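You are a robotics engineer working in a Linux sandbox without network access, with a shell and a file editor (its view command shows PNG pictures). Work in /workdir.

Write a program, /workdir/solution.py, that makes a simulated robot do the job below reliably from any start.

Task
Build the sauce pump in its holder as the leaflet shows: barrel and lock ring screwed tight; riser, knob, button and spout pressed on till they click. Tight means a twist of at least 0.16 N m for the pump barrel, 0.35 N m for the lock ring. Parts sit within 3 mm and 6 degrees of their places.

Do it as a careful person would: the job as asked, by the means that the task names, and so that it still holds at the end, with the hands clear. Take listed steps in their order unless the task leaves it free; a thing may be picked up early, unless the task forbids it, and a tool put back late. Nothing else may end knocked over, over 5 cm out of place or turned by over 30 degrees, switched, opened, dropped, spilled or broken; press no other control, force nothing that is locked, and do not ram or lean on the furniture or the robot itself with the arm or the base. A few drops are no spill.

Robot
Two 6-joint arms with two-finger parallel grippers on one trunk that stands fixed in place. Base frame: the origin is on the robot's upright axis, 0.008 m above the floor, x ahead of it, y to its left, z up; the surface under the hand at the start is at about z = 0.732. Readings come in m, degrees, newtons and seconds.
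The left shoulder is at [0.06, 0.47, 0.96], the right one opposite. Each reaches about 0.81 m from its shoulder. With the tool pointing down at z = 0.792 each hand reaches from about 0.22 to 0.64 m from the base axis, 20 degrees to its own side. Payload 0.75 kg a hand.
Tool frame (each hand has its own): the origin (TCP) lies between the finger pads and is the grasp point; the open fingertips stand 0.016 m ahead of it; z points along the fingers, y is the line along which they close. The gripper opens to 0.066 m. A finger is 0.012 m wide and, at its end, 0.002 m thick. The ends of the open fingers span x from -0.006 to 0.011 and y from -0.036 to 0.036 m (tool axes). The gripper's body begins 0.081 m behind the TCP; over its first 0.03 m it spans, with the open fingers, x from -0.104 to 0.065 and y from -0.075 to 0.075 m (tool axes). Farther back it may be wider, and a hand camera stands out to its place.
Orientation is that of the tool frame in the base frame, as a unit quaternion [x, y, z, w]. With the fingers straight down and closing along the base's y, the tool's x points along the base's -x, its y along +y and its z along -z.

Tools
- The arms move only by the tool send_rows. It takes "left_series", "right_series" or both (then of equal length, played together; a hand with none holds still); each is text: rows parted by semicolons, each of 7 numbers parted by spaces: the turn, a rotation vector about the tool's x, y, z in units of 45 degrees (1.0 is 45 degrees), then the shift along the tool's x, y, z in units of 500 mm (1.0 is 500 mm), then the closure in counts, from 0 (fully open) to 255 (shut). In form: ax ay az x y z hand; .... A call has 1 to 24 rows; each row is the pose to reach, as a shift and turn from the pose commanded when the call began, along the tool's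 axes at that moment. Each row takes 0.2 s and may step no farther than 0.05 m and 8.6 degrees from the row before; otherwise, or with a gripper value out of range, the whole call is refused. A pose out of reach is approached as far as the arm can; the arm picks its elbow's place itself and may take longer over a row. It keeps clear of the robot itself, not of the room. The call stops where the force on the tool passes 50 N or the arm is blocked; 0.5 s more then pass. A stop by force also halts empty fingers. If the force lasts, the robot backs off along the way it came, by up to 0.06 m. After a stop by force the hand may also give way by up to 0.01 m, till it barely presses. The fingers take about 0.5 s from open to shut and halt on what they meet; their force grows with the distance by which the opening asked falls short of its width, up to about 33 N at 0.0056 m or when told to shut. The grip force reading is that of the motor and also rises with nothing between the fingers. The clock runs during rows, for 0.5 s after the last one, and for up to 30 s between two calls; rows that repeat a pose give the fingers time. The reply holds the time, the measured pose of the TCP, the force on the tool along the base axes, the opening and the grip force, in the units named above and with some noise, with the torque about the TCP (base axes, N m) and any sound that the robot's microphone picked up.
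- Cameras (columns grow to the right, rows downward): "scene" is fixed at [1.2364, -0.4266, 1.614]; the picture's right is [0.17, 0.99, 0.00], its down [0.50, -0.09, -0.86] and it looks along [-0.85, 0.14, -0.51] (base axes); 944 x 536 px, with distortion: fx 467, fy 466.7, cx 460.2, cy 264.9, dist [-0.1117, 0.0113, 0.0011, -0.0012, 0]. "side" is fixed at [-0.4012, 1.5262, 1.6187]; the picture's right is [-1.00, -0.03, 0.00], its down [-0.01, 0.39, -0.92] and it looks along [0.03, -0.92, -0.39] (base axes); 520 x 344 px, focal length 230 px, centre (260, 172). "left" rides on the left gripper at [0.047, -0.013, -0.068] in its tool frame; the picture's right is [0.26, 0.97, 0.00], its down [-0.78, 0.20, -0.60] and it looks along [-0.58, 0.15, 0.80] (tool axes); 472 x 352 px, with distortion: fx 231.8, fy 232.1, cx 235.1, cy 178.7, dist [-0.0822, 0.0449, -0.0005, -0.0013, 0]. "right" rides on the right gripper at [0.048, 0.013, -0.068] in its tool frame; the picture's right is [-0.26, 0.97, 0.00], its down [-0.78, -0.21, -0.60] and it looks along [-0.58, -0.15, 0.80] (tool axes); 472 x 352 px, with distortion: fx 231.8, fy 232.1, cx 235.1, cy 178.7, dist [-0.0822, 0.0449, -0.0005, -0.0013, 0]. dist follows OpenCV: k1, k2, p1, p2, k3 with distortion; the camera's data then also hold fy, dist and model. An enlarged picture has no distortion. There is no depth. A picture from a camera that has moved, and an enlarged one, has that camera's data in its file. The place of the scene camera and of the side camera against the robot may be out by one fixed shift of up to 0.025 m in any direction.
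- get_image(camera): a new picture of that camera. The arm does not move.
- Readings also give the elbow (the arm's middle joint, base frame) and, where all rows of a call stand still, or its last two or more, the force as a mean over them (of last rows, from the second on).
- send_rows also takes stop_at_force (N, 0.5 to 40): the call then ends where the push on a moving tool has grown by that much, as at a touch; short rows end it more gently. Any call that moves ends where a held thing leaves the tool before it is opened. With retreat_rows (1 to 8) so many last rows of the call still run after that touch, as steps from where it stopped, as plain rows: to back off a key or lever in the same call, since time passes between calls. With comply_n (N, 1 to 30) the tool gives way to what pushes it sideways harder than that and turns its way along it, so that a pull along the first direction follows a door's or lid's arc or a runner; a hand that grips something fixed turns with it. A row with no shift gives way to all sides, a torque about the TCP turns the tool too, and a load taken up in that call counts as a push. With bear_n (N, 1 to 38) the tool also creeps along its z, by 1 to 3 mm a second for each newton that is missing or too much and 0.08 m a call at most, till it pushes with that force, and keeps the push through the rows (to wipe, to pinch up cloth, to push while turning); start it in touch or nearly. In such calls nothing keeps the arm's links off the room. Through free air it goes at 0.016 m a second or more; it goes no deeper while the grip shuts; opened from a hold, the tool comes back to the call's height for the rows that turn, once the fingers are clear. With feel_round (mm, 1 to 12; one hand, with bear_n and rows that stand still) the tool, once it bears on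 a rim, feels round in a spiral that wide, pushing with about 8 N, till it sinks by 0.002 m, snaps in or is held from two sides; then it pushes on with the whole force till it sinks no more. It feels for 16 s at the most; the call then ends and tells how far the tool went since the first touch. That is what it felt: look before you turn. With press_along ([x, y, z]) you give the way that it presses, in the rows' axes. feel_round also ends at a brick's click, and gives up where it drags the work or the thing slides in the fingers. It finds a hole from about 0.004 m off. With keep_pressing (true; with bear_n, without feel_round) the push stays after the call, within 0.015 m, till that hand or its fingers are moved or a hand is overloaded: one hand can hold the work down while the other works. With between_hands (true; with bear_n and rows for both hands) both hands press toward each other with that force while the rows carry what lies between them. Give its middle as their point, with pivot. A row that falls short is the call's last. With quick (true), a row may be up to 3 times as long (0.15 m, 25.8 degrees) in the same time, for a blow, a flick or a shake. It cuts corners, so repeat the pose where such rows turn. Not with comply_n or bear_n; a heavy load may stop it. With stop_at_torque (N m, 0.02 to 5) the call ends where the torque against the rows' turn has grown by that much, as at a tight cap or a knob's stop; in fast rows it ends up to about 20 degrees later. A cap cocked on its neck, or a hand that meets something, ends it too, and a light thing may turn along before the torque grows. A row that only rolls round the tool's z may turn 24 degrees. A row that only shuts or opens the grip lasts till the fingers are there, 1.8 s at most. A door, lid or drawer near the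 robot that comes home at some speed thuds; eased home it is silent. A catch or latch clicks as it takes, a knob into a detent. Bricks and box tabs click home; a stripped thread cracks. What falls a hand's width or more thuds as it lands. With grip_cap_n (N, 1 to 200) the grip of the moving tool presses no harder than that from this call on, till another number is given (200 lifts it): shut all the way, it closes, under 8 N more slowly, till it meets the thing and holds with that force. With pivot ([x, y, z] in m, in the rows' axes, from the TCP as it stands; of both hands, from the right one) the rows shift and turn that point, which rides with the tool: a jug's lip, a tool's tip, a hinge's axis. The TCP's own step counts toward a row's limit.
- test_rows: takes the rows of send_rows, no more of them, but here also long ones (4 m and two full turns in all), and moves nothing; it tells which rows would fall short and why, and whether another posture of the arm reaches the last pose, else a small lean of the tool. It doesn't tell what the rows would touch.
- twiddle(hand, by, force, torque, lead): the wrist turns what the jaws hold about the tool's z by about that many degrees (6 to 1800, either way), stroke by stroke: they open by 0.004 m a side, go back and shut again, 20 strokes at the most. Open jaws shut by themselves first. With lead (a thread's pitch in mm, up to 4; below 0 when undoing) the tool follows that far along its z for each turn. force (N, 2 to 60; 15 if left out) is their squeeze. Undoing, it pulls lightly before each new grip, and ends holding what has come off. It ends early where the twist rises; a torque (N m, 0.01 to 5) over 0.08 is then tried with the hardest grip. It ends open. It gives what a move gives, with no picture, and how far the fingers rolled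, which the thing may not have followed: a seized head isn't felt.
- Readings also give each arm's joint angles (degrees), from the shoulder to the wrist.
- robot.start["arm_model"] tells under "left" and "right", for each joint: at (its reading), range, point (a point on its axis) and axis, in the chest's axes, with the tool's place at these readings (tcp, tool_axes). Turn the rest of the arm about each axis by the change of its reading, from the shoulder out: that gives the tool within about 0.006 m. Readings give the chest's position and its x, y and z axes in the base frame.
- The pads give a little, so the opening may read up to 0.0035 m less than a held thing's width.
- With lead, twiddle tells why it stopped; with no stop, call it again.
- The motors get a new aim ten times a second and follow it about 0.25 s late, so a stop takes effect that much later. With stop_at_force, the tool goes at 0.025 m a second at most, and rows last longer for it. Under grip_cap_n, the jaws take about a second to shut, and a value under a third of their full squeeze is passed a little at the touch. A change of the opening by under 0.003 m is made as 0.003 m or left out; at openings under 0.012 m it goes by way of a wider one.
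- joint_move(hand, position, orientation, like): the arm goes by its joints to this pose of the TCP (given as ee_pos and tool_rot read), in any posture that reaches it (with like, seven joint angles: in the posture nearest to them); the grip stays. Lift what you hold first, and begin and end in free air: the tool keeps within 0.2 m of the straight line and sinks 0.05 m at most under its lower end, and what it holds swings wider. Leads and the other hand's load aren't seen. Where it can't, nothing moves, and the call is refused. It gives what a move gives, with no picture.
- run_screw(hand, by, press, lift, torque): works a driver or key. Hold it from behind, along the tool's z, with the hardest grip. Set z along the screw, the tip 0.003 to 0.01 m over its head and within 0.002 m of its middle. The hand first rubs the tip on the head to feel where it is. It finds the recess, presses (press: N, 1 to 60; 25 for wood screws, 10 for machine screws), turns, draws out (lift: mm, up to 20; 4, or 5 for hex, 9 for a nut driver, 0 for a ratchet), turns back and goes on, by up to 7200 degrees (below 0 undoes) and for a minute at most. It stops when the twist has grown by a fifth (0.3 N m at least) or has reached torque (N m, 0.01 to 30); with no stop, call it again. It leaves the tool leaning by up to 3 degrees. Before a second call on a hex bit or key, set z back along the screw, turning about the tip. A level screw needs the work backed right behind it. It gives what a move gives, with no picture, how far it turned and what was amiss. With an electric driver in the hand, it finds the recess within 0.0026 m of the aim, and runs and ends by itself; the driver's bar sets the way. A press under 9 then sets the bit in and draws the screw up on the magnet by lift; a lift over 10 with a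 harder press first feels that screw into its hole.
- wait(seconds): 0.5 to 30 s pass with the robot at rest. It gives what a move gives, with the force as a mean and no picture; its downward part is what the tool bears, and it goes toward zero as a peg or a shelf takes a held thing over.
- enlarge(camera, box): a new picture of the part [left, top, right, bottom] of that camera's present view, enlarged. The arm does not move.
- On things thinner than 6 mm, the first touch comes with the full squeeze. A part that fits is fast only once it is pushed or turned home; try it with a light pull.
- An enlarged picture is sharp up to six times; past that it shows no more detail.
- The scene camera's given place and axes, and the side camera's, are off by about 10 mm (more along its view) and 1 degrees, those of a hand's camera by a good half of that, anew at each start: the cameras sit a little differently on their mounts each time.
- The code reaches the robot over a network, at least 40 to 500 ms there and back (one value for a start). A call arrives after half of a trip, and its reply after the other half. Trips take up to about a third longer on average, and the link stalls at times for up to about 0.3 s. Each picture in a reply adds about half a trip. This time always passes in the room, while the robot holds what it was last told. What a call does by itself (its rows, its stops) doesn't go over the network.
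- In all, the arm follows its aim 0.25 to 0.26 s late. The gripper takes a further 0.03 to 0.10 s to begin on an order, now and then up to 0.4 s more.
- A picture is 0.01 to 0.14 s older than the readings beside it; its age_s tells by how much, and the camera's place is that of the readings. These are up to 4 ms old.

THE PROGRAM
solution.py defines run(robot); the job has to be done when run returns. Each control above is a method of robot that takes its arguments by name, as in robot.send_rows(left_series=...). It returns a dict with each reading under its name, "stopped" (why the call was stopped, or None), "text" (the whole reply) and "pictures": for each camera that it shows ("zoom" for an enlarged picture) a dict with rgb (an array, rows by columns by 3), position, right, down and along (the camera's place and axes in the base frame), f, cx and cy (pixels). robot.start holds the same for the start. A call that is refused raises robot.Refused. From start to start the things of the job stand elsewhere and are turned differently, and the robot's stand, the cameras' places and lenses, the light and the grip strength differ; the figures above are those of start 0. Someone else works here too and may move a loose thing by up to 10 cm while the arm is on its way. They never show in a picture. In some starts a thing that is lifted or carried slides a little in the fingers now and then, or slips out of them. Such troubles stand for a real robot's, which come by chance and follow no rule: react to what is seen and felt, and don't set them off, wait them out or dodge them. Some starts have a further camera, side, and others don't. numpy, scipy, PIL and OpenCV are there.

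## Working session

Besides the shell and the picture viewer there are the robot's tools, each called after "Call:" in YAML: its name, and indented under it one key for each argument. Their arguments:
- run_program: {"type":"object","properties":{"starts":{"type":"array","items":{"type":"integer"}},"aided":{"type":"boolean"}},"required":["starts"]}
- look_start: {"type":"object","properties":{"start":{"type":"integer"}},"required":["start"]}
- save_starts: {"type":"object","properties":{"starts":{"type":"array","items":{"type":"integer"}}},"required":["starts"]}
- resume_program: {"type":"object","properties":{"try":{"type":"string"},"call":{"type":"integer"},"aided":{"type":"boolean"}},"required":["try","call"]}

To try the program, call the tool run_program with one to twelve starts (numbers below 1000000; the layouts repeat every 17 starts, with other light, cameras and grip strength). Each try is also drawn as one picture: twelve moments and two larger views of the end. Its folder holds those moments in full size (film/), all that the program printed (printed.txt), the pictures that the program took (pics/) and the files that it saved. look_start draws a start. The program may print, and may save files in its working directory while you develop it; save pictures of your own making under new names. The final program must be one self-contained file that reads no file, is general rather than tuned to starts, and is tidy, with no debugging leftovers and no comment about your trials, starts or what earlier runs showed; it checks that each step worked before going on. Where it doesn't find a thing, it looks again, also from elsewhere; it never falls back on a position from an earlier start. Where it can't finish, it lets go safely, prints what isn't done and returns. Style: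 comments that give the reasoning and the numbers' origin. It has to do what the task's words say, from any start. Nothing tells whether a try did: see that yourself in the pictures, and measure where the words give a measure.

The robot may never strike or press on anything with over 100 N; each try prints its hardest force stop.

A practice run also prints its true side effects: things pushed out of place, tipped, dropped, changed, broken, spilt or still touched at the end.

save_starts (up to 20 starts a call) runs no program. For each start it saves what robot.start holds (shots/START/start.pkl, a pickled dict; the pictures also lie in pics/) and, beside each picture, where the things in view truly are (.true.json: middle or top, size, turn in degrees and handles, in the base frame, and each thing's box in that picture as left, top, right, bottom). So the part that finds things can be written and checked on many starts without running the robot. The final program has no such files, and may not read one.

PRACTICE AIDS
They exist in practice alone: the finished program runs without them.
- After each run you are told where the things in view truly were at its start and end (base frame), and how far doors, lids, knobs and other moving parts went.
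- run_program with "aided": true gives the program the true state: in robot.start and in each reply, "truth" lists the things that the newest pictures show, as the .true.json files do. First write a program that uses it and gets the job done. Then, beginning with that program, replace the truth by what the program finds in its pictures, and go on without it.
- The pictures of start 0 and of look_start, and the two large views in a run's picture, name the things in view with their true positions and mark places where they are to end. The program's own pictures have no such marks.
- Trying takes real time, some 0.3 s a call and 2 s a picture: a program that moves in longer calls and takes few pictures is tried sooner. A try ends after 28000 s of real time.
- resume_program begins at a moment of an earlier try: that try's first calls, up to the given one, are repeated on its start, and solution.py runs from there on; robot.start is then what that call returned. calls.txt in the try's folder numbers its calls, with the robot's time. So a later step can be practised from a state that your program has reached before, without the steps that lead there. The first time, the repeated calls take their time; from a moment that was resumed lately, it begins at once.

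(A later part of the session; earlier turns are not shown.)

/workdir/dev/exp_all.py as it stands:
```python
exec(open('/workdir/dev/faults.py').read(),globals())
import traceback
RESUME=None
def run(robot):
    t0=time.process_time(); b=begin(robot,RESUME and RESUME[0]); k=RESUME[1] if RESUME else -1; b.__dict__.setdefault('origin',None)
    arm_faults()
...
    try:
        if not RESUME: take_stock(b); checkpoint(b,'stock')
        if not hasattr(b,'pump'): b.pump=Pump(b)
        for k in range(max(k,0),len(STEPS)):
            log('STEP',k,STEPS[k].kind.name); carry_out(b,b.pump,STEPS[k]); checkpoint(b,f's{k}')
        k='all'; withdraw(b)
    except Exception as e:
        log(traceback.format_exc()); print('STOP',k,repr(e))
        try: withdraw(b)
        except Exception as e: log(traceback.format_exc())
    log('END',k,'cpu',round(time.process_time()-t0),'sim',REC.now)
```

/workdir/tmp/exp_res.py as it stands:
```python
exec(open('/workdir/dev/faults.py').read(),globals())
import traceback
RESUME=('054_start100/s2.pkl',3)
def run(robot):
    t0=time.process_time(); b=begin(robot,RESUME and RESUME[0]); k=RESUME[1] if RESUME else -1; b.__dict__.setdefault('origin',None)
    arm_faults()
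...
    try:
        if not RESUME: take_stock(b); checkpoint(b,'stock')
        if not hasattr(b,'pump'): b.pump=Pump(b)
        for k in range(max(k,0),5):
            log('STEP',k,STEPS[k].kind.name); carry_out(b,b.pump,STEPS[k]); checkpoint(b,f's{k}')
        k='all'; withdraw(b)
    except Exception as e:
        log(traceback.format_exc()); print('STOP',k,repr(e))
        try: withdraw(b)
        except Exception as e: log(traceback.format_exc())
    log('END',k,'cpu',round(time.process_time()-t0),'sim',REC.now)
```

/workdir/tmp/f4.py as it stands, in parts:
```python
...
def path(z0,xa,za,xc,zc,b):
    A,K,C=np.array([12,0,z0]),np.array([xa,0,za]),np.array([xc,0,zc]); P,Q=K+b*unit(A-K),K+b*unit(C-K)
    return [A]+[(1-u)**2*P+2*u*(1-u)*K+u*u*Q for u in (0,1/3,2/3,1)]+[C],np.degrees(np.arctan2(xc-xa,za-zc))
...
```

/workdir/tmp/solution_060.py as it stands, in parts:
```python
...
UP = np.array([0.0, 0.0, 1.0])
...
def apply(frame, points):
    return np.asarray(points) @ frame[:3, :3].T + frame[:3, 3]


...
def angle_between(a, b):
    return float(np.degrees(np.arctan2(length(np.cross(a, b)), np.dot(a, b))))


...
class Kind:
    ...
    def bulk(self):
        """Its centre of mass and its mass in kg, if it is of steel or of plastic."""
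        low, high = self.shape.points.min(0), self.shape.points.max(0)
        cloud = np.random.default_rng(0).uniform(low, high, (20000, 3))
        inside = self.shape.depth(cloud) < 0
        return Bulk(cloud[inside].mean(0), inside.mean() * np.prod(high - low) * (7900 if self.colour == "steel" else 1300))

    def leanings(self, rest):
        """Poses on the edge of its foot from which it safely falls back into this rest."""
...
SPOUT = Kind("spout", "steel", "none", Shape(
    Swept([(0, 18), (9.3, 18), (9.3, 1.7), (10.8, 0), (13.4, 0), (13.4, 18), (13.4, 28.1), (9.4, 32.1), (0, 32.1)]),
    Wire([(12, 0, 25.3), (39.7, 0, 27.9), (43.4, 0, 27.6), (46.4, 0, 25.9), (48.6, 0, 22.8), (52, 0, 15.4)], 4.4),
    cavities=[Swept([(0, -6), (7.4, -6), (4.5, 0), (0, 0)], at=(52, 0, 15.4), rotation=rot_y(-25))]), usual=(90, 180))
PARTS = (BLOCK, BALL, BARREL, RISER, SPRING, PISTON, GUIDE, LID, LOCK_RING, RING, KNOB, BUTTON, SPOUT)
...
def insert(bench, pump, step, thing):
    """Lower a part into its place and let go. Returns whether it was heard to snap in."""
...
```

```bash
cd /workdir && cat src/l_plan.py && sed -n 1,130p src/i_find.py
```

```text
# ---------------------------------------------------------------- planning holds
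# A part may have to change hands, or to be stood up, on its way to the pump. It is then put down on a free spot of
# the table and taken anew. The cheapest chain of such holds is found by a search.

PAD_X, TIP_Z = 2.5 * MM, 16 * MM  # the middle of a pad's width, and the fingertips, in tool axes
EYE = np.array([47, 13, -68]) * MM  # a hand's camera, likewise
OPENING = 12 * MM  # how much wider than a part the fingers go round it
GRAZE = -1.5 * MM  # as a last resort the fingers may brush a neighbour by this much
STOPOVER = 3  # the cost of putting a part down on its way; a hand that leans by 35 degrees costs 1
SPINS = range(0, 360, 15)


class Pinch:
    """Where the fingers take a part: a point between them, its width there and how far the tips reach beyond it.

    They close across the z of axes, at any of the spins about it.
    """

    def __init__(self, point, width, bite, cost=0.0, spins=SPINS, axes=np.eye(3)):
        self.frame, self.width, self.bite = pose(axes, np.array(point) * MM), width * MM, bite * MM
        self.cost, self.spins = cost, spins


PINCHES = {
    BLOCK: [Pinch((0, 0, 26), 55.8, 9, 0, (0, 180)), Pinch((0, 0, 17), 55.8, 9, 1, (0, 180))],
    BALL: [Pinch((0, 0, 8), 16, 6), Pinch((0, 0, 8), 16, 3.5, 1.5)],
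    BARREL: [Pinch((0, 0, 81), 53.4, 10), Pinch((0, 0, 46), 43, 10, 0.3), Pinch((0, 0, 46), 43, 5, 1.5)],
    RISER: [Pinch((0, 0, 101), 17.8, 7.5), Pinch((0, 0, 52), 23.8, 9, 0.3), Pinch((0, 0, 52), 23.8, 4, 1.3)],
    SPRING: [Pinch((0, 0, 37), 34, 8), Pinch((0, 0, 22), 34, 8, 1), Pinch((0, 0, 41), 34, 2, 4)],
    PISTON: [Pinch((0, 0, 86), 9, 12), Pinch((0, 0, 45), 9, 5, 1)],
    GUIDE: [Pinch((0, 0, 20), 22, 5), Pinch((0, 0, 21), 22, 4, 0.3), Pinch((0, 0, 21.5), 22, 3, 0.7),
            Pinch((0, 0, 12), 41.8, 6, 1.5)],
    LID: [Pinch((22 + 73.3 * np.cos(a), 73.3 * np.sin(a), 10), 2.9, 6.5, 0, (np.degrees(a) + 90, np.degrees(a) - 90))
          for a in np.radians(SPINS)],
    LOCK_RING: [Pinch((0, 0, 11), 56.4, 6), Pinch((0, 0, 11), 56.4, 1, 2), Pinch((0, 0, 11), 56.4, -4, 6)],
    RING: [Pinch((0, 0, 6), 24, 4), Pinch((0, 0, 7.5), 24, 3, 0.7)],
    KNOB: [Pinch((0, 0, 19), 42, 9), Pinch((0, 0, 18.5), 42, 3, 2)],
    BUTTON: [Pinch((0, 0, 10.5), 25.8, 4), Pinch((0, 0, 11.5), 25.8, 2.5, 0.7)],
    SPOUT: [Pinch((0, 0, 19), 26.8, 9), Pinch((0, 0, 9), 26.8, 4.5, 0.7),
            Pinch((29, 0, 26.9), 8.8, 5, 1.5, range(0, 360, 20), rot_y(90))]}


@cache
def symmetries(kind, step):
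    """Turns that leave a part as it is, so many degrees apart."""
    pitches = range(-60, 61, 10) if kind.symmetry == "ball" else [0]
    return np.array([turned(np.eye(4), rot_z(spin) @ rot_y(pitch), kind.shape.middle)
                     for spin in range(0, 360, 360 if kind.symmetry == "none" else step) for pitch in pitches])


@cache
def grips(kind):
    """Poses of the tool in a part's frame, less those that symmetry gives, each with its width and cost."""
    found = []
    for pinch in PINCHES[kind]:
        for spin in pinch.spins if kind.symmetry == "none" else [0]:
            for pitch in range(0, 360, {"ball": 360, "none": 10}.get(kind.symmetry, 5)):
                tool = pinch.frame @ tool_pose((0, 0, 0), spin, pitch) @ pose(position=[-PAD_X, 0, pinch.bite - TIP_Z])
                points = apply(inverse(tool), kind.shape.skin)
                shut, body = hand_clearance(points, pinch.width)
                wide = hand_clearance(points, min(pinch.width + OPENING, FULL_GAP))[0]
                if shut > -0.6 * MM and wide > 0.5 * MM and body > 10 * MM:
                    # What hangs behind the fingers cannot be measured well.
                    hidden = np.any([shape.hides(apply(inverse(place), points), apply(inverse(place), EYE))
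                                     for shape, place in fingers_at(np.eye(4), pinch.width)], axis=0).mean()
                    found.append((tool, pinch.width, pinch.cost + 2 * ramp(hidden, 0.42, 0.5)))
    return [np.array(column) for column in zip(*found)]


class Stop:
    """A pose that a part is taken or let go in, coming down from lift above, and the stop that it then settles in."""

    def __init__(self, place, cost=0.0, lift=0.025, opening=OPENING, rest=None):
        self.place, self.cost, self.lift, self.opening, self.rest = place, cost, lift, opening, rest or self


# An arm's tool on a part at a stop. grip is the number of the entry of grips().
Hold = namedtuple("Hold", "cost stop arm grip tool width gap")


def holds_at(bench, kind, stop, tools, widths, arms, step=SPINS.step):
    """The holds that the arms reach on a part there. Upright hands with level fingers cost the least."""
    tools = stop.place @ symmetries(kind, step)[:, None] @ tools
    numbers = np.broadcast_to(np.arange(len(widths)), tools.shape[:2])
    lean, skew = np.degrees(np.arccos(-tools[..., 2, 2].clip(-1, 1))), np.degrees(np.arcsin(tools[..., 2, 1].clip(-1, 1)))
    keep = (lean < 66) & (np.abs(skew) < 50)
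    tools, numbers, cost = tools[keep], numbers[keep], (lean[keep] / 35) ** 2 + np.abs(skew[keep] / 12) ** 1.5
    gaps = np.minimum(widths + stop.opening, FULL_GAP)
    tips = (tools[:, 2, :3] @ finger_corners(0).T).min(-1) - np.abs(tools[:, 2, 1]) * gaps[numbers] / 2
    body = (tools[:, 2, :3] @ HAND_BODY.points.T).min(-1) - 8 * MM
    room = np.minimum(tips, body) + tools[:, 2, 3] - min(bench.table, apply(stop.place, kind.shape.points)[:, 2].min())
    # A part held far from its centre of mass swings round between the pads.
    lever = np.cross(apply(stop.place, kind.bulk.centre) - tools[:, :3, 3] - 8 * MM * tools[:, :3, 2], tools[:, :3, 1])[:, 2]
    cost += stop.cost + 3 * ramp(room, 1.5 * MM, -2 * MM) ** 2 + (lever / (28 * MM)) ** 2
    tools, numbers, cost = (column[room > -2 * MM] for column in (tools, numbers, cost))
    lifted = tools.copy()
    lifted[:, 2, 3] += stop.lift
    found = []
    for arm in arms:
        q, fine = arm.solve(np.array([tools, lifted, drawn_back(tools, 0.04)]))
        total = cost + strain(q).max(0) + 6 * ramp(burden(q[0], kind.bulk.mass), HEAVY - 0.05, HEAVY + 0.15) ** 2
        found += [Hold(total[k], stop, arm, numbers[k], tools[k], widths[numbers[k]], gaps[numbers[k]])
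                  for k in np.nonzero(fine.all(0))[0]]
    return found


def picks(bench, thing):
    """The holds on a part where it lies. In a tight spot the fingers may open less widely."""
    return [hold for stop in (Stop(thing.place), Stop(thing.place, 1.5, opening=OPENING / 2))
            for hold in holds_at(bench, thing.kind, stop, *grips(thing.kind)[:2], bench.arms, 5)]


def puts(bench, stop):
    """The holds that bring the held part to a stop."""
    return holds_at(bench, bench.held.kind, stop, inverse(bench.grip)[None], np.array([bench.width]), [bench.working])


def elbow_room(points, tool, width, wide):
    """The least distance of these points from the hand, shut there and open on its way in and out."""
    local, room = apply(inverse(tool), points), 1
    local = local[(local[:, 2] < 0.03) & np.all(np.abs(local[:, :2]) < np.where(local[:, 2:] < -0.05, 0.14, 0.07), axis=1)]
    for shift, gap in ((0, wide), (0, width), (0.015 * UP, wide), (0.04 * UP, wide), (-0.03 * tool[2, :3], width)):
        if room < GRAZE or not len(local):
            break
        fingers, body = hand_clearance(local + shift, gap)
        room = min(room, fingers, body - 8 * MM)
    return room


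def crowding(points, hold):
    """A cost for things near a hold."""
    room = elbow_room(points, hold.tool, hold.width, hold.gap)
    return 2 * ramp(room, 8 * MM, 0) ** 2 + 12 * ramp(room, 0.3 * MM, GRAZE) if room > GRAZE else np.inf


def free_stops(bench, thing):
    """Stops on free spots of the table, well within reach and away from the holder."""
    cell, stops = 5 * MM, []
    spots = np.stack(np.meshgrid(np.arange(0.18, 0.72, cell), np.arange(-0.52, 0.52, cell)), -1)
    room = cKDTree(np.vstack([bench.obstacles(thing)[:, :2], *bench.shunned])).query(spots)[0]
    # The pump's lid will overhang the holder, and bar the way to what lies behind it.
    beside = spots - next(other for other in bench.things if other.kind is HOLDER).middle[:2]
    room = np.min([room, bench.margin(spots) - 0.01, np.hypot(beside[..., 0].clip(max=0), beside[..., 1]) - 0.11], axis=0)
    # One spot in each strip of the table, so that each arm has some, and some serve both.
    strips = np.digitize(spots[..., 1], [-0.22, -0.1, 0, 0.1, 0.22])
    handy = np.all(np.abs(spots - [0.445, 0]) < [0.175, 0.42], axis=-1)
    for rest in thing.kind.rests:
        plain = thing.kind.symmetry != "none" and abs(rest[2, 2]) > 0.99
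        leanings, turns = thing.kind.leanings(rest), [pose(rot_z(yaw)) for yaw in range(0, 360, 45)]
        if plain:
            leanings, turns = [turn @ leaning for leaning in leanings[:1] for turn in turns], turns[:1]
        opening = 2 * OPENING if plain and thing.kind in (BARREL, RISER) else OPENING  # so as not to catch the collar
        for turn in turns:
            footprint = cv2.convexHull((apply(turn @ rest, thing.shape.points)[:, :2] / cell + 20.5).astype(np.int32))
            spare = cv2.erode(room, cv2.fillConvexPoly(np.zeros((41, 41), np.uint8), footprint, 1))
            merit = np.where(handy & (spare > 15 * MM), np.minimum(spare, 0.06) - np.abs(spots - [0.38, 0]) @ [0.1, 0.05], -1)
            for strip in np.unique(strips[merit > -1]):
                k = np.unravel_index(np.where(strips == strip, merit, -1).argmax(), merit.shape)
                # What lies on its side may roll.
                cost = STOPOVER + 2 * ramp(spare[k], 0.06, 0) + 1.5 * (rest[2, 2] < 0.99)
                spot = shifted(turn, [*spots[k], bench.table])
                settled = Stop(spot @ rest, cost, opening=opening)
                stops += [settled] + [Stop(spot @ leaning, cost + 1, rest=settled) for leaning in leanings]
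    return stops


def cheapest_chain(bench, thing, goal, stopovers, aside):
    """An A* search from the part as it is to the goal; with aside, by way of a stopover. Returns cost and first hold.

    Nodes are stops, and pairs of an arm and a grip. Holds are tested for crowding only once they are the cheapest.
    """
    kind, points = thing.kind, bench.obstacles(thing)
    tools, widths, costs = grips(kind)
    queue, order, links, done = [], itertools.count(), {}, set()
    for stop in [goal, *stopovers]:
        for hold in holds_at(bench, kind, stop, tools, widths, bench.arms):
            links.setdefault(stop, []).append(hold)
            for early in (False,) if stop is goal else (False, True):
                links.setdefault((hold.arm, hold.grip, early), []).append(hold)
    last_leg = min([hold.cost for hold in links.get(goal, ())], default=0)

    @cache
    def near(x, y):
        return points[np.linalg.norm(points[:, :2] - [x, y], axis=1) < 0.18 + 2 * (points[:, 2] - bench.table)]

    def offer(cost, node, first, untested):
        if node not in done and cost < np.inf:
            heappush(queue, (cost + last_leg * (node is not goal), next(order), cost, node, first, untested))

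    if bench.held:
        for stop in stopovers if aside else [goal, *stopovers]:
            for hold in puts(bench, stop):
                offer(hold.cost, stop.rest, hold, hold)
    else:
        for hold in picks(bench, thing):
            offer(hold.cost + costs[hold.grip], (hold.arm, hold.grip, aside), hold, hold)
    while queue:
        cost, node, first, untested = heappop(queue)[2:]
        if node in done:
            continue
        if untested:
            offer(cost + crowding(near(*untested.tool[:2, 3].round(1)), untested), node, first, None)
        elif node is goal:
            return cost, first
        else:
            done.add(node)
            for hold in links.get(node, ()):
                if node is hold.stop:
                    offer(cost + hold.cost - node.cost + costs[hold.grip], (hold.arm, hold.grip, False), first, hold)
                else:
                    offer(cost + hold.cost, hold.stop.rest, first, hold)
    return np.inf, None


def next_hold(bench, thing, goal, aside):
    """Where to take a part next, or to put it if it is held, on its way to the goal."""
    cost, first = cheapest_chain(bench, thing, goal, [], aside)
    if cost > STOPOVER + 1.5:
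        last_resort = [Stop(bench.origin, 5 * STOPOVER, opening=OPENING / 2)] if bench.held else []
        cost, first = cheapest_chain(bench, thing, goal, free_stops(bench, thing) + last_resort, aside)
    log("plan", thing.kind.name, round(cost, 1))
    if first is None:
        raise Barred(f"the hands find no way to bring the {thing.kind.name} there")
    return first


# ---------------------------------------------------------------- finding things

def ramp(values, start, end):
    return np.clip((values - start) / (end - start), 0, 1)


def tint(colours, name, neutral):
    """How much a colour is of that name (0 to 1).

    Colours are logarithms of the ratio to the bare table's, so that grey things show the cast given as neutral.
    """
    light, cast = colours.mean(-1), colours[..., ::2] - colours[..., 1:2]
    if neutral is None:
        return np.ones_like(light)
    red, blue = np.moveaxis(cast - neutral, -1, 0)
    plain = ramp(np.hypot(red, blue) - length(neutral), 0.3, 0.1)
    grey = ramp((cast @ neutral + 0.001) / (neutral @ neutral + 0.002), 0.1, 0.6)
    return {"green": lambda: ramp(red + blue, -0.2, -0.45) * ramp(red, -0.02, -0.15),
            "yellow": lambda: ramp(cast[..., 1], 0, -0.15) * ramp(blue, -0.2, -0.35) * ramp(np.abs(red - 0.1), 0.35, 0.2),
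            "red": lambda: ramp(red, 0.35, 0.55),
            "blue": lambda: ramp(blue - red, 0.2, 0.4),
            "black": lambda: ramp(light, -0.15, -0.45) * plain,
            "white": lambda: ramp(light, -0.1, 0.2) * grey * plain,
            "steel": lambda: (0.25 + 0.75 * grey) * plain}[name]()


def seen_from_above(kind, rest, ceiling):
    """What shows from above: points and directions of the level lines, points of the faces and points just beside."""
    shape, back, chance = kind.shape, inverse(rest), np.random.default_rng(0)
    eyes = apply(back, [rot_z(way) @ rot_y(slant) @ UP for way, slant in ((0, 0), (40, 50), (130, 65), (220, 80), (310, 35))])
    # Glints on a steel tube run like its outlines as seen from the side.
    shiny = kind.colour == "steel" and abs(rest[2, 2]) < 0.5 and kind is not SPRING
    lined = SPRING_COILS if kind is SPRING and abs(rest[2, 2]) < 0.5 else shape
    points, tangents = (np.vstack(column) for column in
                        zip(*[lined.lines(eye, shape.radius / 40) for eye in eyes[:5 if shiny else 1]]))
    shown = ~lined.hides(points, eyes[0])
    points, tangents = apply(rest, points[shown]), tangents[shown] @ rest[:3, :3].T
    level = np.abs(tangents[:, 2]) < (0.1 if shiny else 0.9)
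    keep = chance.permutation(np.nonzero(level & (points[:, 2] > -2 * MM) & (points[:, 2] < ceiling))[0])[:150]
    corners = apply(rest, shape.points)
    columns = np.repeat(chance.uniform(corners.min(0) - 14 * MM, corners.max(0) + 14 * MM, (1500, 1, 3)), 58, axis=1)
    columns[..., 2] = np.linspace(ceiling, 1 * MM, 58)
    depths = shape.depth(apply(back, columns))
    faces = columns[np.arange(len(columns)), (depths < 0).argmax(1)][depths.min(1) < 0]
    # The holder is known by its black wall, not by its plate.
    faces = faces[faces[:, 2] > 10 * MM] if shape is HOLDER.shape else faces
    beside = columns[np.arange(len(columns)), depths.argmin(1)][np.abs(depths.min(1) - 10 * MM) < 4 * MM]
    return points[keep], np.arctan2(tangents[keep, 1], tangents[keep, 0]), faces[:48], beside[:48]


class Chart:
    """The table seen from above, merged from many views.

    Each view is laid on a stack of level planes. A thing's level edges fall together only on the plane at their own
    height, where they add up, while shadows, glints and edges at other heights blur away.
    """
    CELL, LAYER, LAYERS = 1.5 * MM, 4 * MM, 15
    CEILING = (LAYERS - 1) * LAYER

    def __init__(self, views, table, low, high):
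        self.views, self.table, self.low, self.high = views, table, np.array(low), high
        size = 8 * np.ceil((np.array(high) - low) / self.CELL / 8).astype(int)
        self.edges = np.zeros((self.LAYERS, *size, 2), np.float32)
        self.colours = np.zeros((self.LAYERS, *size, 3), np.float32)
        self.seen = np.zeros((self.LAYERS, *size), np.float32)
        coarse = self.low + (np.stack(np.indices(size // 8), -1) * 8 + 3.5) * self.CELL
        for view in views:
            self.add(view, coarse)
        self.edges /= self.seen[..., None] + 0.3
        self.colours /= self.seen[..., None] + 1e-6
        self.colours = self.colours.astype(np.float16)
        self.sharp = self.edges.view(np.complex64)[..., 0]
        self.soft = np.empty_like(self.sharp)
        for layer, soft in zip(self.edges, self.soft):
            soft[:] = cv2.GaussianBlur(layer, (0, 0), 2.2).view(np.complex64)[..., 0]
            layer[:] = cv2.GaussianBlur(layer, (0, 0), 0.6)
        self.open = (self.seen[2] > 0.1).astype(np.float32)
        del self.seen

    def add(self, view, coarse):
        clear = view.clear().astype(np.float32)
        picture = np.dstack([view.rgb.astype(np.float32), clear])
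        for layer in range(self.LAYERS):
            grid = np.dstack([coarse, np.full(coarse.shape[:2], self.table + layer * self.LAYER)])
            pixels, away = view.project(grid), np.linalg.norm(grid - view.eye, axis=-1)
            # Steep, near views show a thing most as it looks from above.
            weight = np.clip(((view.eye[2] - grid[..., 2]) / away - 0.6) / 0.3, 0, 1) * np.minimum(0.3 / away, 1) ** 2
            rows, columns = np.nonzero(weight * view.contains(pixels, -10))
            if not len(rows):
                continue
            part = np.s_[rows.min():rows.max() + 1, columns.min():columns.max() + 1]
            cells = layer, *[slice(8 * span.start, 8 * span.stop) for span in part]
            pixels, weight = (cv2.resize(a[part].astype(np.float32), None, fx=8, fy=8) for a in (pixels, weight))
            flat = sample(picture, pixels)
            weight *= cv2.erode(flat[..., 3], np.ones((5, 5)), borderValue=0)
            if layer == 0:
                bare = np.median(flat[::4, ::4, :3][weight[::4, ::4] > 0], axis=0) if weight[::4, ::4].any() else None
            if bare is None:
                return
            field = edge_field(flat[..., :3])
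            self.edges[cells] += field * (weight / (np.hypot(field[..., 0], field[..., 1]) + 0.35))[..., None]
            self.colours[cells] += np.log((flat[..., :3] + 8) / (bare + 8)) * weight[..., None]
            self.seen[cells] += weight

    def best_views(self, point, count=4):
        """The views that show a point nearest and steepest, the best one last."""
        showing = [view for view in self.views if view.contains(view.project(point), 15) and not any(
            shape.hides(apply(inverse(place), [point]), apply(inverse(place), view.eye)) for shape, place in view.hiders)]
        return sorted(showing, key=lambda view: (view.eye[2] - point[2]) / length(view.eye - point) ** 2)[-count:]

    def cells(self, points):
        """Steps through the flattened stack that make up these offsets."""
        rows, columns = self.open.shape
        steps = np.round(points / [self.CELL, self.CELL, self.LAYER]).astype(int)
        return (steps[..., 2] * rows + steps[..., 0]) * columns + steps[..., 1]

    def erase(self, kind, place):
        """Take a known thing out, so that it passes for nothing else. What may lie on it still shows."""
        corners = (apply(place, kind.shape.points)[:, :2] - self.low) / self.CELL
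        mask = cv2.fillConvexPoly(np.zeros(self.open.shape, np.uint8),
                                  cv2.convexHull(corners[:, ::-1].round().astype(np.int32)), 1)
        rows, columns = np.nonzero(cv2.dilate(mask, cv2.getStructuringElement(cv2.MORPH_ELLIPSE, (7, 7))))
        carries = kind in CARRIERS
        self.open[rows, columns] = np.minimum(self.open[rows, columns], 0.6 * carries)
        if carries:
            lines = apply(place, kind.shape.lines(apply(inverse(place), place[:3, 3] + UP), self.CELL)[0])
            # On a plane above or below it, an edge is smeared by about a third of the difference in height.
            tree = cKDTree((lines - np.r_[self.low, self.table]) * [1, 1, 0.15])
```

```bash
cd /workdir && export OMP_NUM_THREADS=1 && cat dev/go.sh && cat dev/build.py | head -60 && cat > tmp/t1.py <<'E'
import sys; sys.path.insert(0,'tmp')
from solution_060 import *
np.set_printoptions(precision=3,suppress=True)
print(SPOUT.bulk)
for r in SPOUT.rests:
    print('up in part', r[2,:3], 'com h', apply(r,SPOUT.bulk.centre)[2]*1000, 'top', apply(r,SPOUT.shape.points)[:,2].max()*1000, len(SPOUT.leanings(r)))
for k in PARTS: print(k.name, [round(angle_between(r[:3,2],UP)) for r in k.rests])
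E
python3 tmp/t1.py; ls runs | tail -25; ls runs/061*145* | head
```

```text
#!/bin/bash
# dev/go.sh            -> full run;  dev/go.sh 040_start17 s3 -> resume after checkpoint s3 (prints the call number)
cd /workdir; rm -rf tmp/fault_taken; mkdir tmp/fault_taken; echo faults: $(cat tmp/faults.txt | tr '\n' '|')
if [ -z "$1" ]; then python3 dev/build.py dev/exp_all.py; exit; fi
n=$([ "$2" = stock ] && echo 0 || echo $(( ${2#s} + 1 )))
sed "s|^RESUME=None|RESUME=('$1/$2.pkl',$n)|" dev/exp_all.py > tmp/exp_res.py; python3 dev/build.py tmp/exp_res.py
grep "checkpoint $2$" runs/$1/log.txt
"""python3 dev/build.py [main file]: concatenates src/*.py (and an experiment's main) into solution.py and dev/sol.py"""
import sys,glob
src=''.join(open(f).read() for f in sorted(glob.glob('/workdir/src/*.py')))
src+='\n\nimport builtins\ndef log(*a): getattr(builtins,"LOG",print)(*a)\n'
open('/workdir/dev/sol.py','w').write(src)
if len(sys.argv)>1:
    src+=open('/workdir/dev/prelude.py').read()+open(sys.argv[1]).read()
open('/workdir/solution.py','w').write(src)
Bulk(centre=array([0.007, 0.   , 0.019]), mass=np.float64(0.1203288703525179))
up in part [0. 0. 1.] com h 19.41621080135958 top 32.26481035773564 4
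up in part [-0.351  0.571  0.742] com h 21.047203102452094 top 39.0761447231379 2
up in part [-0.181 -0.984 -0.   ] com h 12.17374397470404 top 26.896412401376107 4
up in part [-0.181  0.984 -0.   ] com h 12.412678725262866 top 26.89641240137621 4
up in part [-0.13  -0.691 -0.711] com h 14.67479448335525 top 38.856024701772036 3
up in part [-0.13   0.691 -0.711] com h 14.842660915159115 top 38.85602470177198 3
up in part [-0.   -0.01 -1.  ] com h 12.846742576980544 top 32.39710084704456 4
valve block [0, 90, 90, 180, 51, 133]
valve ball [0]
pump barrel [0, 86, 180]
riser pipe [0, 87]
return spring [0, 90]
piston [0, 99]
rod guide [0, 69, 136, 180]
pump lid [0]
lock ring [0, 90, 180]
portion ring [0, 90]
pump knob [0, 56, 180]
colour button [0, 90, 180]
spout [0, 42, 90, 90, 135, 135, 179]
059_start122
059_start123
059_start124
059_start125
059_start126
060_start127
060_start128
060_start129
060_start130
060_start131
060_start132
060_start133
060_start134
060_start135
060_start136
061_start137
061_start138
061_start139
061_start140
061_start141
061_start142
061_start143
061_start144
061_start145
061_start146
calls.txt
film
film.png
pics
printed.txt
solution.py
```

```bash
cd /workdir && sed -n 130,202p src/i_find.py && cat src/j_bench.py
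```

```text
            tree = cKDTree((lines - np.r_[self.low, self.table]) * [1, 1, 0.15])
            for layer in range(self.LAYERS):
                spots = np.c_[rows * self.CELL, columns * self.CELL, np.full(len(rows), 0.15 * layer * self.LAYER)]
                near = tree.query(spots, distance_upper_bound=5 * MM)[0]
                self.sharp[layer, rows, columns] *= near > 3 * MM
                self.soft[layer, rows, columns] *= near > 4.5 * MM

    def cast_of(self, kind, place):
        """The cast that a white or steel thing shows."""
        rest = shifted(place, -np.r_[place[:2, 3], self.table])
        faces = seen_from_above(kind, rest, self.CEILING)[2] + np.r_[place[:2, 3] - self.low, 0]
        colour = np.median(self.colours.reshape(-1, 3).take(self.cells(faces), axis=0, mode="clip"), axis=0)
        return (colour[::2] - colour[1]).astype(np.float32)

    def match(self, edges, tints, pattern, spots, yaw, share=1):
        """How well a pattern, turned by yaw, fits at each of these spots (offsets from the chart's corner)."""
        points, angles, faces, beside = (column[:int(share * len(column)) + 1] for column in pattern)
        lines, inner, outer = (field.take(self.cells(spots)[:, None] + self.cells(marks @ rot_z(yaw).T), mode="clip")
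                               for field, marks in ((edges, points), (tints, faces), (tints, beside)))
        lines = (lines @ np.exp(2j * (angles + np.radians(yaw))).astype(np.complex64)).real / max(len(angles), 1)
        return (lines + 0.1) * (inner.mean(1) - 0.6 * outer.mean(1)).clip(0)

    def guesses(self, kind, rests, allowed, neutral, most=12):
        """The best poses for a kind, with their scores. allowed(points) tells where its middle may be."""
        tints = np.array([np.minimum(tint(layer.astype(np.float32), kind.colour, neutral), self.open)
                          for layer in self.colours], np.float32)
        grid = np.argwhere(self.open[::4, ::4]) * 4 * self.CELL
        grid = np.c_[grid, np.zeros(len(grid))]
        corner = np.r_[self.low, self.table]
        grid = grid[allowed(corner + grid)]
        near = (np.argwhere(np.ones((7, 7, 3))) - [3, 3, 0]) * [self.CELL, self.CELL, self.LAYER]
        found = []
        for rest in rests if len(grid) else ():
            pattern = seen_from_above(kind, rest, self.CEILING)
            step = min(12, np.degrees(9 * MM / kind.shape.radius))
            yaws = kind.headings(rest, step)
            scores = np.array([self.match(self.soft, tints, pattern, grid, yaw, 0.33) for yaw in yaws])
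            for _ in range(4 * most):
                i, j = np.unravel_index(scores.argmax(), scores.shape)
                if scores[i, j] <= 0:
                    break
                scores[np.ix_(np.abs(wrap(yaws - yaws[i])) < 2.5 * step,
                              np.abs(grid - grid[j]).max(1) < 0.4 * kind.shape.radius + 4 * MM)] = 0
                fine = yaws[i] + step * np.array([-0.5, -0.25, 0, 0.25, 0.5] if len(yaws) > 1 else [0])
                close = np.array([self.match(self.sharp, tints, pattern, grid[j] + near, yaw) for yaw in fine])
                # Most things lie on the table itself rather than on the board or on the holder's plate.
                close *= 1 - 15 * near[:, 2]
                a, b = np.unravel_index(close.argmax(), close.shape)
                found.append((close[a, b], pose(rot_z(fine[a]), corner + grid[j] + near[b]) @ rest))
        best = []
        for score, place in sorted(found, key=lambda entry: -entry[0]):
            if all(kind.apart(place, other) > 0.3 * kind.shape.radius + 4 * MM for _, other in best):
                best.append((score, place))
        return best[:most]

    def sparkles(self, kind, allowed, neutral, most=8):
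        """Guesses for a ball or a lying spring on the open table. Its outline hardly shows, but it is a spot of high contrast."""
        rest = kind.rests[-1]
        radius = apply(rest, kind.shape.middle)[2]
        layer = round(radius / self.LAYER)
        colours = self.colours[layer].astype(np.float32)
        contrast = np.linalg.norm(colours - cv2.GaussianBlur(colours, (0, 0), 2.5), axis=-1)
        radii = np.hypot(*np.mgrid[-26:27, -26:27]) * self.CELL / radius
        disc, around = (mask / mask.sum() for mask in (radii <= 1, (radii >= 1.5) & (radii <= 2.25)))
        scores = (cv2.filter2D(contrast, -1, disc - 2 * around) * (self.open == 1)
                  * cv2.filter2D(tint(colours, "steel", neutral), -1, disc))
        # The spring's coils run across its axis.
        yaws = 90 - np.angle(cv2.filter2D(self.edges[layer], -1, disc) @ [1, 1j], deg=True) / 2 - bearing(rest[:3, 2])
        cells = np.nonzero((scores == cv2.dilate(scores, np.uint8(radii <= 1))) & (scores > 0))
        spots = np.c_[self.low + np.transpose(cells) * self.CELL, np.full(len(cells[0]), self.table)]
        found = [(2 * score, pose(rot_z(yaw), spot) @ rest)
                 for score, yaw, spot in zip(scores[cells], yaws[cells], spots) if allowed(spot[None])]
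        return sorted(found, key=lambda entry: -entry[0])[:most]


# ---------------------------------------------------------------- moving about and looking

SAFE = 20 * MM  # kept from all things on the way; the arm cuts corners by up to 15 mm
FLOOR = 40 * MM  # a further height kept on the way: together they clear a lying barrel that someone has moved


class Thing:
    def __init__(self, kind, place):
        self.kind, self.shape, self.place, self.views = kind, kind.shape, kind.like(place), []
        self.clarity = 0  # the share of its lines that showed when it was picked up

    @property
    def middle(self):
        return apply(self.place, self.shape.middle)

    @property
    def skin(self):
        return apply(self.place, self.shape.skin)


def strain(q):
    """A cost for postures near the joints' limits, where the arm is least exact and has no room to correct."""
    _, shoulder, elbow, forearm, wrist, roll = np.moveaxis(np.abs(np.degrees(q)), -1, 0)
    excess = [(shoulder - 65) / 4, (50 - elbow) / 18, (forearm - 60) / 35, (35 - wrist) / 15, (wrist - 103) / 14,
              (roll - 150) / 18]
    return (np.maximum(excess, 0) ** 2).sum(0)


def hand_clearance(points, gap):
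    """Least distances of the fingers and of the gripper's body from points in tool axes."""
    folded = np.stack([points[..., 0], np.abs(points[..., 1]) - gap / 2, points[..., 2]], -1)
    return FINGERS[1].depth(folded).min(-1, initial=1), HAND_BODY.depth(points).min(-1, initial=1)


class Bench:
    """The arms and what is known to lie on the table. One arm works at a time while the other is parked."""

    def __init__(self, robot):
        self.arms = [Arm(robot, "left"), Arm(robot, "right")]
        self.table, self.things, self.ghosts, self.shunned = 0.738, [], [], []
        self.edges = self.neutral = self.working = None
        self.held = self.grip = self.width = self.origin = None

    def margin(self, points):
        """How far points lie within the table's edges."""
        return -(points[..., :2] @ self.edges[:, :2].T + self.edges[:, 2]).max(-1)

    def obstacles(self, *but):
        """Points on the things known, and on the ghosts of those that may still be where they were lost."""
        skins = [thing.skin for thing in self.things + self.ghosts if thing not in (self.held, *but)]
        return np.vstack([np.zeros((0, 3)), *skins])

    def hiders(self, *but):
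        return [(thing.shape, thing.place) for thing in self.things if thing not in but]

    def clearance(self, arm, q, points, gap=None):
        """The least distances of an arm and its load from these points and from the level floor above the table."""
        tool, joints, _ = arm.chain(q)
        local, gap = apply(inverse(tool), points), arm.gap if gap is None else gap
        local = local[np.linalg.norm(local + [0, 0, 0.06], axis=1) < 0.26]
        corners = np.vstack([finger_corners(gap), HAND_BODY.points])
        forearm = joints[3] - joints[2]
        high = points[points[:, 2] > joints[3, 2] - 0.1] - joints[2]
        high -= np.outer(np.clip(high @ forearm / FOREARM ** 2, 0, 1), forearm)
        gaps = [*hand_clearance(local, gap), np.linalg.norm(high, axis=1).min(initial=1) - 45 * MM]
        if self.held and arm is self.working:
            shape = self.held.shape
            corners = np.vstack([corners, apply(self.grip, shape.skin)])
            local = apply(inverse(self.grip), local)
            gaps.append(shape.depth(local[np.linalg.norm(local - shape.middle, axis=1) < shape.radius + SAFE]).min(initial=1))
        return np.array([min(gaps), (corners @ tool[2, :3]).min() + tool[2, 3] - self.table - FLOOR])

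    def climb(self, arm, q, back, height):
        """Postures from q back along the fingers, then up to a height; toward the shoulder if the reach needs it."""
        path = [q]
        for by in np.arange(0.025, back + 0.01, 0.025):
            posture, fine = arm.solve(drawn_back(arm.forward(q), by))
            if not fine:
                break
            path.append(posture)
        for _ in range(20):
            tool = arm.forward(path[-1])
            rise, inward = min(self.table + height - tool[2, 3], 0.03), arm.inward(tool[:3, 3])
            if rise < 3 * MM:
                break
            choices, fine = arm.solve([shifted(tool, rise * UP + pull * inward) for pull in np.arange(0, 0.05, 0.005)])
            fine &= np.abs(choices - path[-1]).max(1) < 0.5
            path.append(choices[fine.argmax()] if fine.any() else path[-1] - [0, rise / 0.5, 0, 0, 0, 0])
        return path

    def travel(self, arm, goal, gap=None):
        """Go to a posture by the lowest way that is free. The fingers take a new gap once they have climbed clear."""
        if self.working not in (None, arm):
            self.travel(self.working, PARKED)
        self.working, points = arm, self.obstacles()
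        ends = [(q, width, self.clearance(arm, q, points, width) - 3 * MM, arm.forward(q)[:3, 3])
                for q, width in ((arm.q, None), (goal, gap))]

        @cache
        def lack(q, width):
            # Near its ends the way may be as tight as they are.
            needed = np.min([room + np.array([0.25, 0.5]) * length(arm.forward(q)[:3, 3] - end)
                             for _, _, room, end in ends], axis=0).clip(max=SAFE)
            return max(*(needed - self.clearance(arm, q, points, width)) / needed.clip(4 * MM), 0)

        def rated(path, width):
            clear = all(arm.clear_of_body(arm.forward(q)) for q in path[1:])
            return max(0.5 * (not clear), *(lack(tuple(q), width) for q in path)), path

        best = (0.7, None, None)
        for height in (0, 0.08, 0.11, 0.14, 0.18, 0.22, 0.27, 0.33, 0.4):
            up, down = (min((rated(self.climb(arm, q, back, height), width) for back in (0, 0.05, 0.1)), key=itemgetter(0))
                        for q, width, _, _ in ends)
            across = rated([up[1][-1], *arm.arc(up[1][-1], down[1][-1], 0.03)], gap)
            best = min(best, (max(up[0], across[0], down[0]), up[1][1:], across[1][1:] + down[1][-2::-1]), key=itemgetter(0))
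            if best[0] == 0:
                break
        if best[0]: log(" travel lack", round(best[0], 2))
        _, up, rest = best
        if rest is None:
            raise Trouble("there is no free way for the arm")
        if gap is not None:
            if up:
                arm.follow(up)
            arm.want_gap(gap)
        arm.follow(rest if gap is not None else up + rest)

    def shown(self, arm, q, thing, marks):
        """The share of these points on a thing that an arm's camera would see past the other things and its fingers."""
        view = View(arm.lens, arm, arm.as_read(q))
        hiders = view.hiders + self.hiders(thing, self.held) + ([(self.held.shape, view.tool @ self.grip)] if self.held else [])
        hidden = [shape.hides(apply(inverse(place), marks), apply(inverse(place), view.eye)) for shape, place in hiders]
        return (view.contains(view.project(marks), 8) & ~np.any(hidden, axis=0)).mean()

    def viewpoint(self, arms, thing, slant):
        """An arm and a posture from which a thing shows at about this slant, from a side not seen yet."""
        middle, points, choices = thing.middle, self.obstacles(), []
        back = max(2.6 * thing.shape.radius - 0.1, 0)
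        # Where the thing is to stand in tool axes: ahead of the fingers, or on the side that the camera faces.
        stances = np.array([(0.005, 0, 0.1), (0.005, 0, 0.15), (-0.05, 0, 0.08), (-0.1, 0, 0.06), (-0.08, 0, 0.15)])
        stances += back * unit(stances - [0.047, 0, -0.068])
        for arm in arms:
            outward = bearing(middle - arm.shoulder)
            turns = [tool_pose((0, 0, 0), outward + side, lean, roll - side) for roll in range(-150, 151, 30)
                     for side, lean in ((0, 0), (0, 20), (0, 40), (0, 55), (60, 30), (-60, 30), (180, 20))]
            tools = np.array([shifted(turn, middle - turn[:3, :3] @ stance) for turn in turns for stance in stances])
            q, fine = arm.solve(tools)
            sights = (tools @ arm.mount)[:, :3, 3] - middle
            cost = (strain(q) + np.abs(q - arm.q).max(1) / 3 + 1.5 * (arm is not self.working)
                    + 15 * np.linalg.norm(sights, axis=1) + np.abs(np.degrees(np.arccos(unit(sights)[:, 2])) - slant) / 10)
            for view in thing.views[-3:]:
                cost += 5 * np.exp(7 * (unit(sights) @ unit(view.eye - middle) - 1))
            choices += [(cost[k], arm, q[k]) for k in np.nonzero(fine)[0]]
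        best, marks = (np.inf, None, None), thing.skin[::len(thing.skin) // 20 + 1]
        for cost, arm, q in sorted(choices, key=itemgetter(0)):
            if cost >= best[0]:
                break
            if self.clearance(arm, q, points).min() > SAFE:
                best = min(best, (cost + 6 * (1 - self.shown(arm, q, thing, marks)), arm, q), key=itemgetter(0))
        if best[1] is None:
            raise Trouble(f"no camera gets a view of the {thing.kind.name}")
        return best[1:]

    def snap(self, arm, thing, margin=8 * MM):
        """A close-up of a thing from where the arm stands."""
        around = margin * np.vstack([np.eye(3), -np.eye(3)])
        thing.views.append(arm.close_up((thing.skin[::5, None] + around).reshape(-1, 3)))

    def look(self, thing, slant, margin=8 * MM):
        arm, q = self.viewpoint([self.working] if self.held else self.arms, thing, slant)
        self.travel(arm, q)
        self.snap(arm, thing, margin)

    def measure(self, thing, spread, count=2, others=()):
        """Fit a thing to its newest close-ups, also from other poses. Returns the share of its lines that were met."""
        places = [*thing.kind.lookalikes(thing.place), *others]
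        place, share = match(thing.kind, places, thing.views[-count:], spread, self.hiders(thing))
        thing.place = thing.kind.like(place, thing.place)
        if thing.kind is BALL:
            # Balls glint with 0.45 or more, other round things with 0.3 at the most.
            share *= ramp(np.mean([glint(view, thing.middle) for view in thing.views[-count:]]), 0.15, 0.4)
        return share
```

```bash
cd /workdir && head -c 600 runs/061_start140/calls.txt; echo; cat runs/061_start140/printed.txt; sed -n 300,330p runs/061_start140/calls.txt | cut -c1-220; cat runs/061_start145/printed.txt | head -30; cat dev/exp_all.py; cat dev/prelude.py | head -120
```

```text
1 4.0 s send_rows
2 7.4 s send_rows
3 12.9 s send_rows
4 15.7 s send_rows
5 15.9 s get_image
6 19.5 s send_rows
7 19.8 s get_image
8 23.1 s send_rows
9 23.3 s get_image
10 25.4 s send_rows
11 25.6 s get_image
12 27.9 s send_rows
13 28.1 s get_image
14 31.4 s send_rows
15 31.6 s get_image
16 34.3 s send_rows
17 34.5 s get_image
18 37.4 s send_rows
19 37.6 s get_image
20 39.7 s send_rows
21 40.0 s get_image
22 44.4 s send_rows
23 44.6 s get_image
24 47.5 s send_rows
25 47.8 s get_image
26 53.2 s send_rows
27 53.5 s get_image
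28 56.4 s send_rows
29 56.6 s get_image
30 58.7 s send_rows
31 58.9 s g
The pump barrel was turned until the fingers slipped, but the full twist was not felt.
riser pipe: the fingers missed it
pump lid: it does not show at its place
spout: it is no longer there
300 749.5 s send_rows
301 751.1 s send_rows
302 752.3 s send_rows
303 754.8 s send_rows
304 757.4 s send_rows
305 759.9 s send_rows
306 762.5 s send_rows
307 765.0 s send_rows
308 766.2 s send_rows
309 767.3 s send_rows
310 768.7 s send_rows
311 773.2 s send_rows
312 776.7 s send_rows
313 778.4 s send_rows
314 779.5 s send_rows
315 782.0 s send_rows
316 784.8 s send_rows
317 787.3 s send_rows
318 789.9 s send_rows
319 792.5 s send_rows
320 793.6 s send_rows
321 794.7 s send_rows
322 796.1 s send_rows
323 800.6 s send_rows
324 804.3 s send_rows
325 806.0 s send_rows
326 807.1 s send_rows
327 809.6 s send_rows
328 812.2 s send_rows
329 814.8 s send_rows
330 816.0 s send_rows
spout: it is no longer there
solution.py:688: RuntimeWarning: invalid value encountered in sqrt
  return middles + self.radius * (sides * np.sqrt(1 - sine ** 2) - sight * sine), np.cross(sight, sides)
solution.py:627: RuntimeWarning: invalid value encountered in cast
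  near = self.field[((r - self.low[0]) / self.CELL + 0.5).astype(int),
solution.py:628: RuntimeWarning: invalid value encountered in cast
  ((z - self.low[1]) / self.CELL + 0.5).astype(int)]
Traceback (most recent call last):
  File "solution.py", line 2623, in run
    carry_out(bench, pump, steps[0])
    ~~~~~~~~~^^^^^^^^^^^^^^^^^^^^^^^
  File "solution.py", line 2598, in carry_out
    snapped = persist(bench, pump, step, thing, set_in)
  File "solution.py", line 2544, in persist
    recover(bench, pump, step, thing, ghost)
    ~~~~~~~^^^^^^^^^^^^^^^^^^^^^^^^^^^^^^^^^
  File "solution.py", line 2520, in recover
    found = found or find_again(bench, step.kind, thing.middle, ghost.middle)
                     ~~~~~~~~~~^^^^^^^^^^^^^^^^^^^^^^^^^^^^^^^^^^^^^^^^^^^^^^
  File "solution.py", line 1669, in find_again
    or search(chart, sites, *(kind.usual_rests(), kind.rests)[:len(kind.rests)]))
       ~~~~~~^^^^^^^^^^^^^^^^^^^^^^^^^^^^^^^^^^^^^^^^^^^^^^^^^^^^^^^^^^^^^^^^^^^
  File "solution.py", line 1662, in search
    return next(filter(None, (hunt(bench, kind, chart, rests, sites) for rests in choices)), None)
  File "solution.py", line 1662, in <genexpr>
    return next(filter(None, (hunt(bench, kind, chart, rests, sites) for rests in choices)), None)
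exec(open('/workdir/dev/faults.py').read(),globals())
import traceback
RESUME=None
def run(robot):
    t0=time.process_time(); b=begin(robot,RESUME and RESUME[0]); k=RESUME[1] if RESUME else -1; b.__dict__.setdefault('origin',None)
    arm_faults()
    for a in b.arms: a.__dict__.setdefault('taxed',False)
    try:
        if not RESUME: take_stock(b); checkpoint(b,'stock')
        if not hasattr(b,'pump'): b.pump=Pump(b)
        for k in range(max(k,0),len(STEPS)):
            log('STEP',k,STEPS[k].kind.name); carry_out(b,b.pump,STEPS[k]); checkpoint(b,f's{k}')
        k='all'; withdraw(b)
    except Exception as e:
        log(traceback.format_exc()); print('STOP',k,repr(e))
        try: withdraw(b)
        except Exception as e: log(traceback.format_exc())
    log('END',k,'cpu',round(time.process_time()-t0),'sim',REC.now)


import sys,time,pickle,glob
sys.path.insert(0,'/workdir/dev')
import rec
from rec import Rec
np.set_printoptions(linewidth=200,suppress=True,precision=2)
def _log(*a):
    with open('log.txt','a') as f: print(f'[{REC.calls}]',*a,file=f)
builtins.LOG=_log
def begin(robot,state=None):
    global REC
    REC=Rec(robot)
    if state is None: return Bench(REC)
    S=rec.load_state(glob.glob('/workdir/runs/'+state)[0],globals(),REC); REC.calls=S['calls']; REC.truth=S['truth']
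    for a in S['b'].arms:
        a.snaps=0; a.__dict__.setdefault('gain',np.ones(6))
        if not hasattr(a,'doubt'): a.doubt,a.stickiness=np.full(6,8.),np.ones(6)
    return S['b']
def checkpoint(b,name='state'):
    for t in b.things:
        t.views=t.views[-4:]
        for v in t.views: v.__dict__.pop('edges',None)
    rec.save_state(dict(b=b,truth=REC.truth,calls=REC.calls),name+'.pkl',globals()); log('checkpoint',name)
def true(name): return [(x['centre'],x['yaw'],x['tilt'],x['foot_top_z']) for x in REC.latest if name in x['name']]
def one(b,k,n=0): return [t for t in b.things if t.kind is k][n]
def fmt(P): return f'{P[:3,3]*1e3} {np.degrees(rotvec(P[:3,:3]))}'
def miss(a,T): return f'{(a.tool[:3,3]-T[:3,3])*1e3} {np.degrees(rotvec(a.tool[:3,:3]@T[:3,:3].T))}'
def extra(a): return ' | '.join(l for l in a.reply['text'].split('\n') if not l.startswith(('left_','right_','chest','time_s','head','stops so')) and 'joints allow' not in l)
def show(b,a,name): 
    import cv2; cv2.imwrite(name+'.png',a.picture().rgb[...,::-1])
_tr=[]
def trace(b=None,P=None):
    if b is None:
        log(' path',' '.join(_tr)); _tr.clear(); return
    a=b.working; d=((a.tool@b.grip)[:3,3]-P[:3,3])*1e3
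    _tr.append(f'({d[0]:.1f} {d[1]:.1f} {d[2]:.1f} F{a.force[2]:.0f}){extra(a)}')
```

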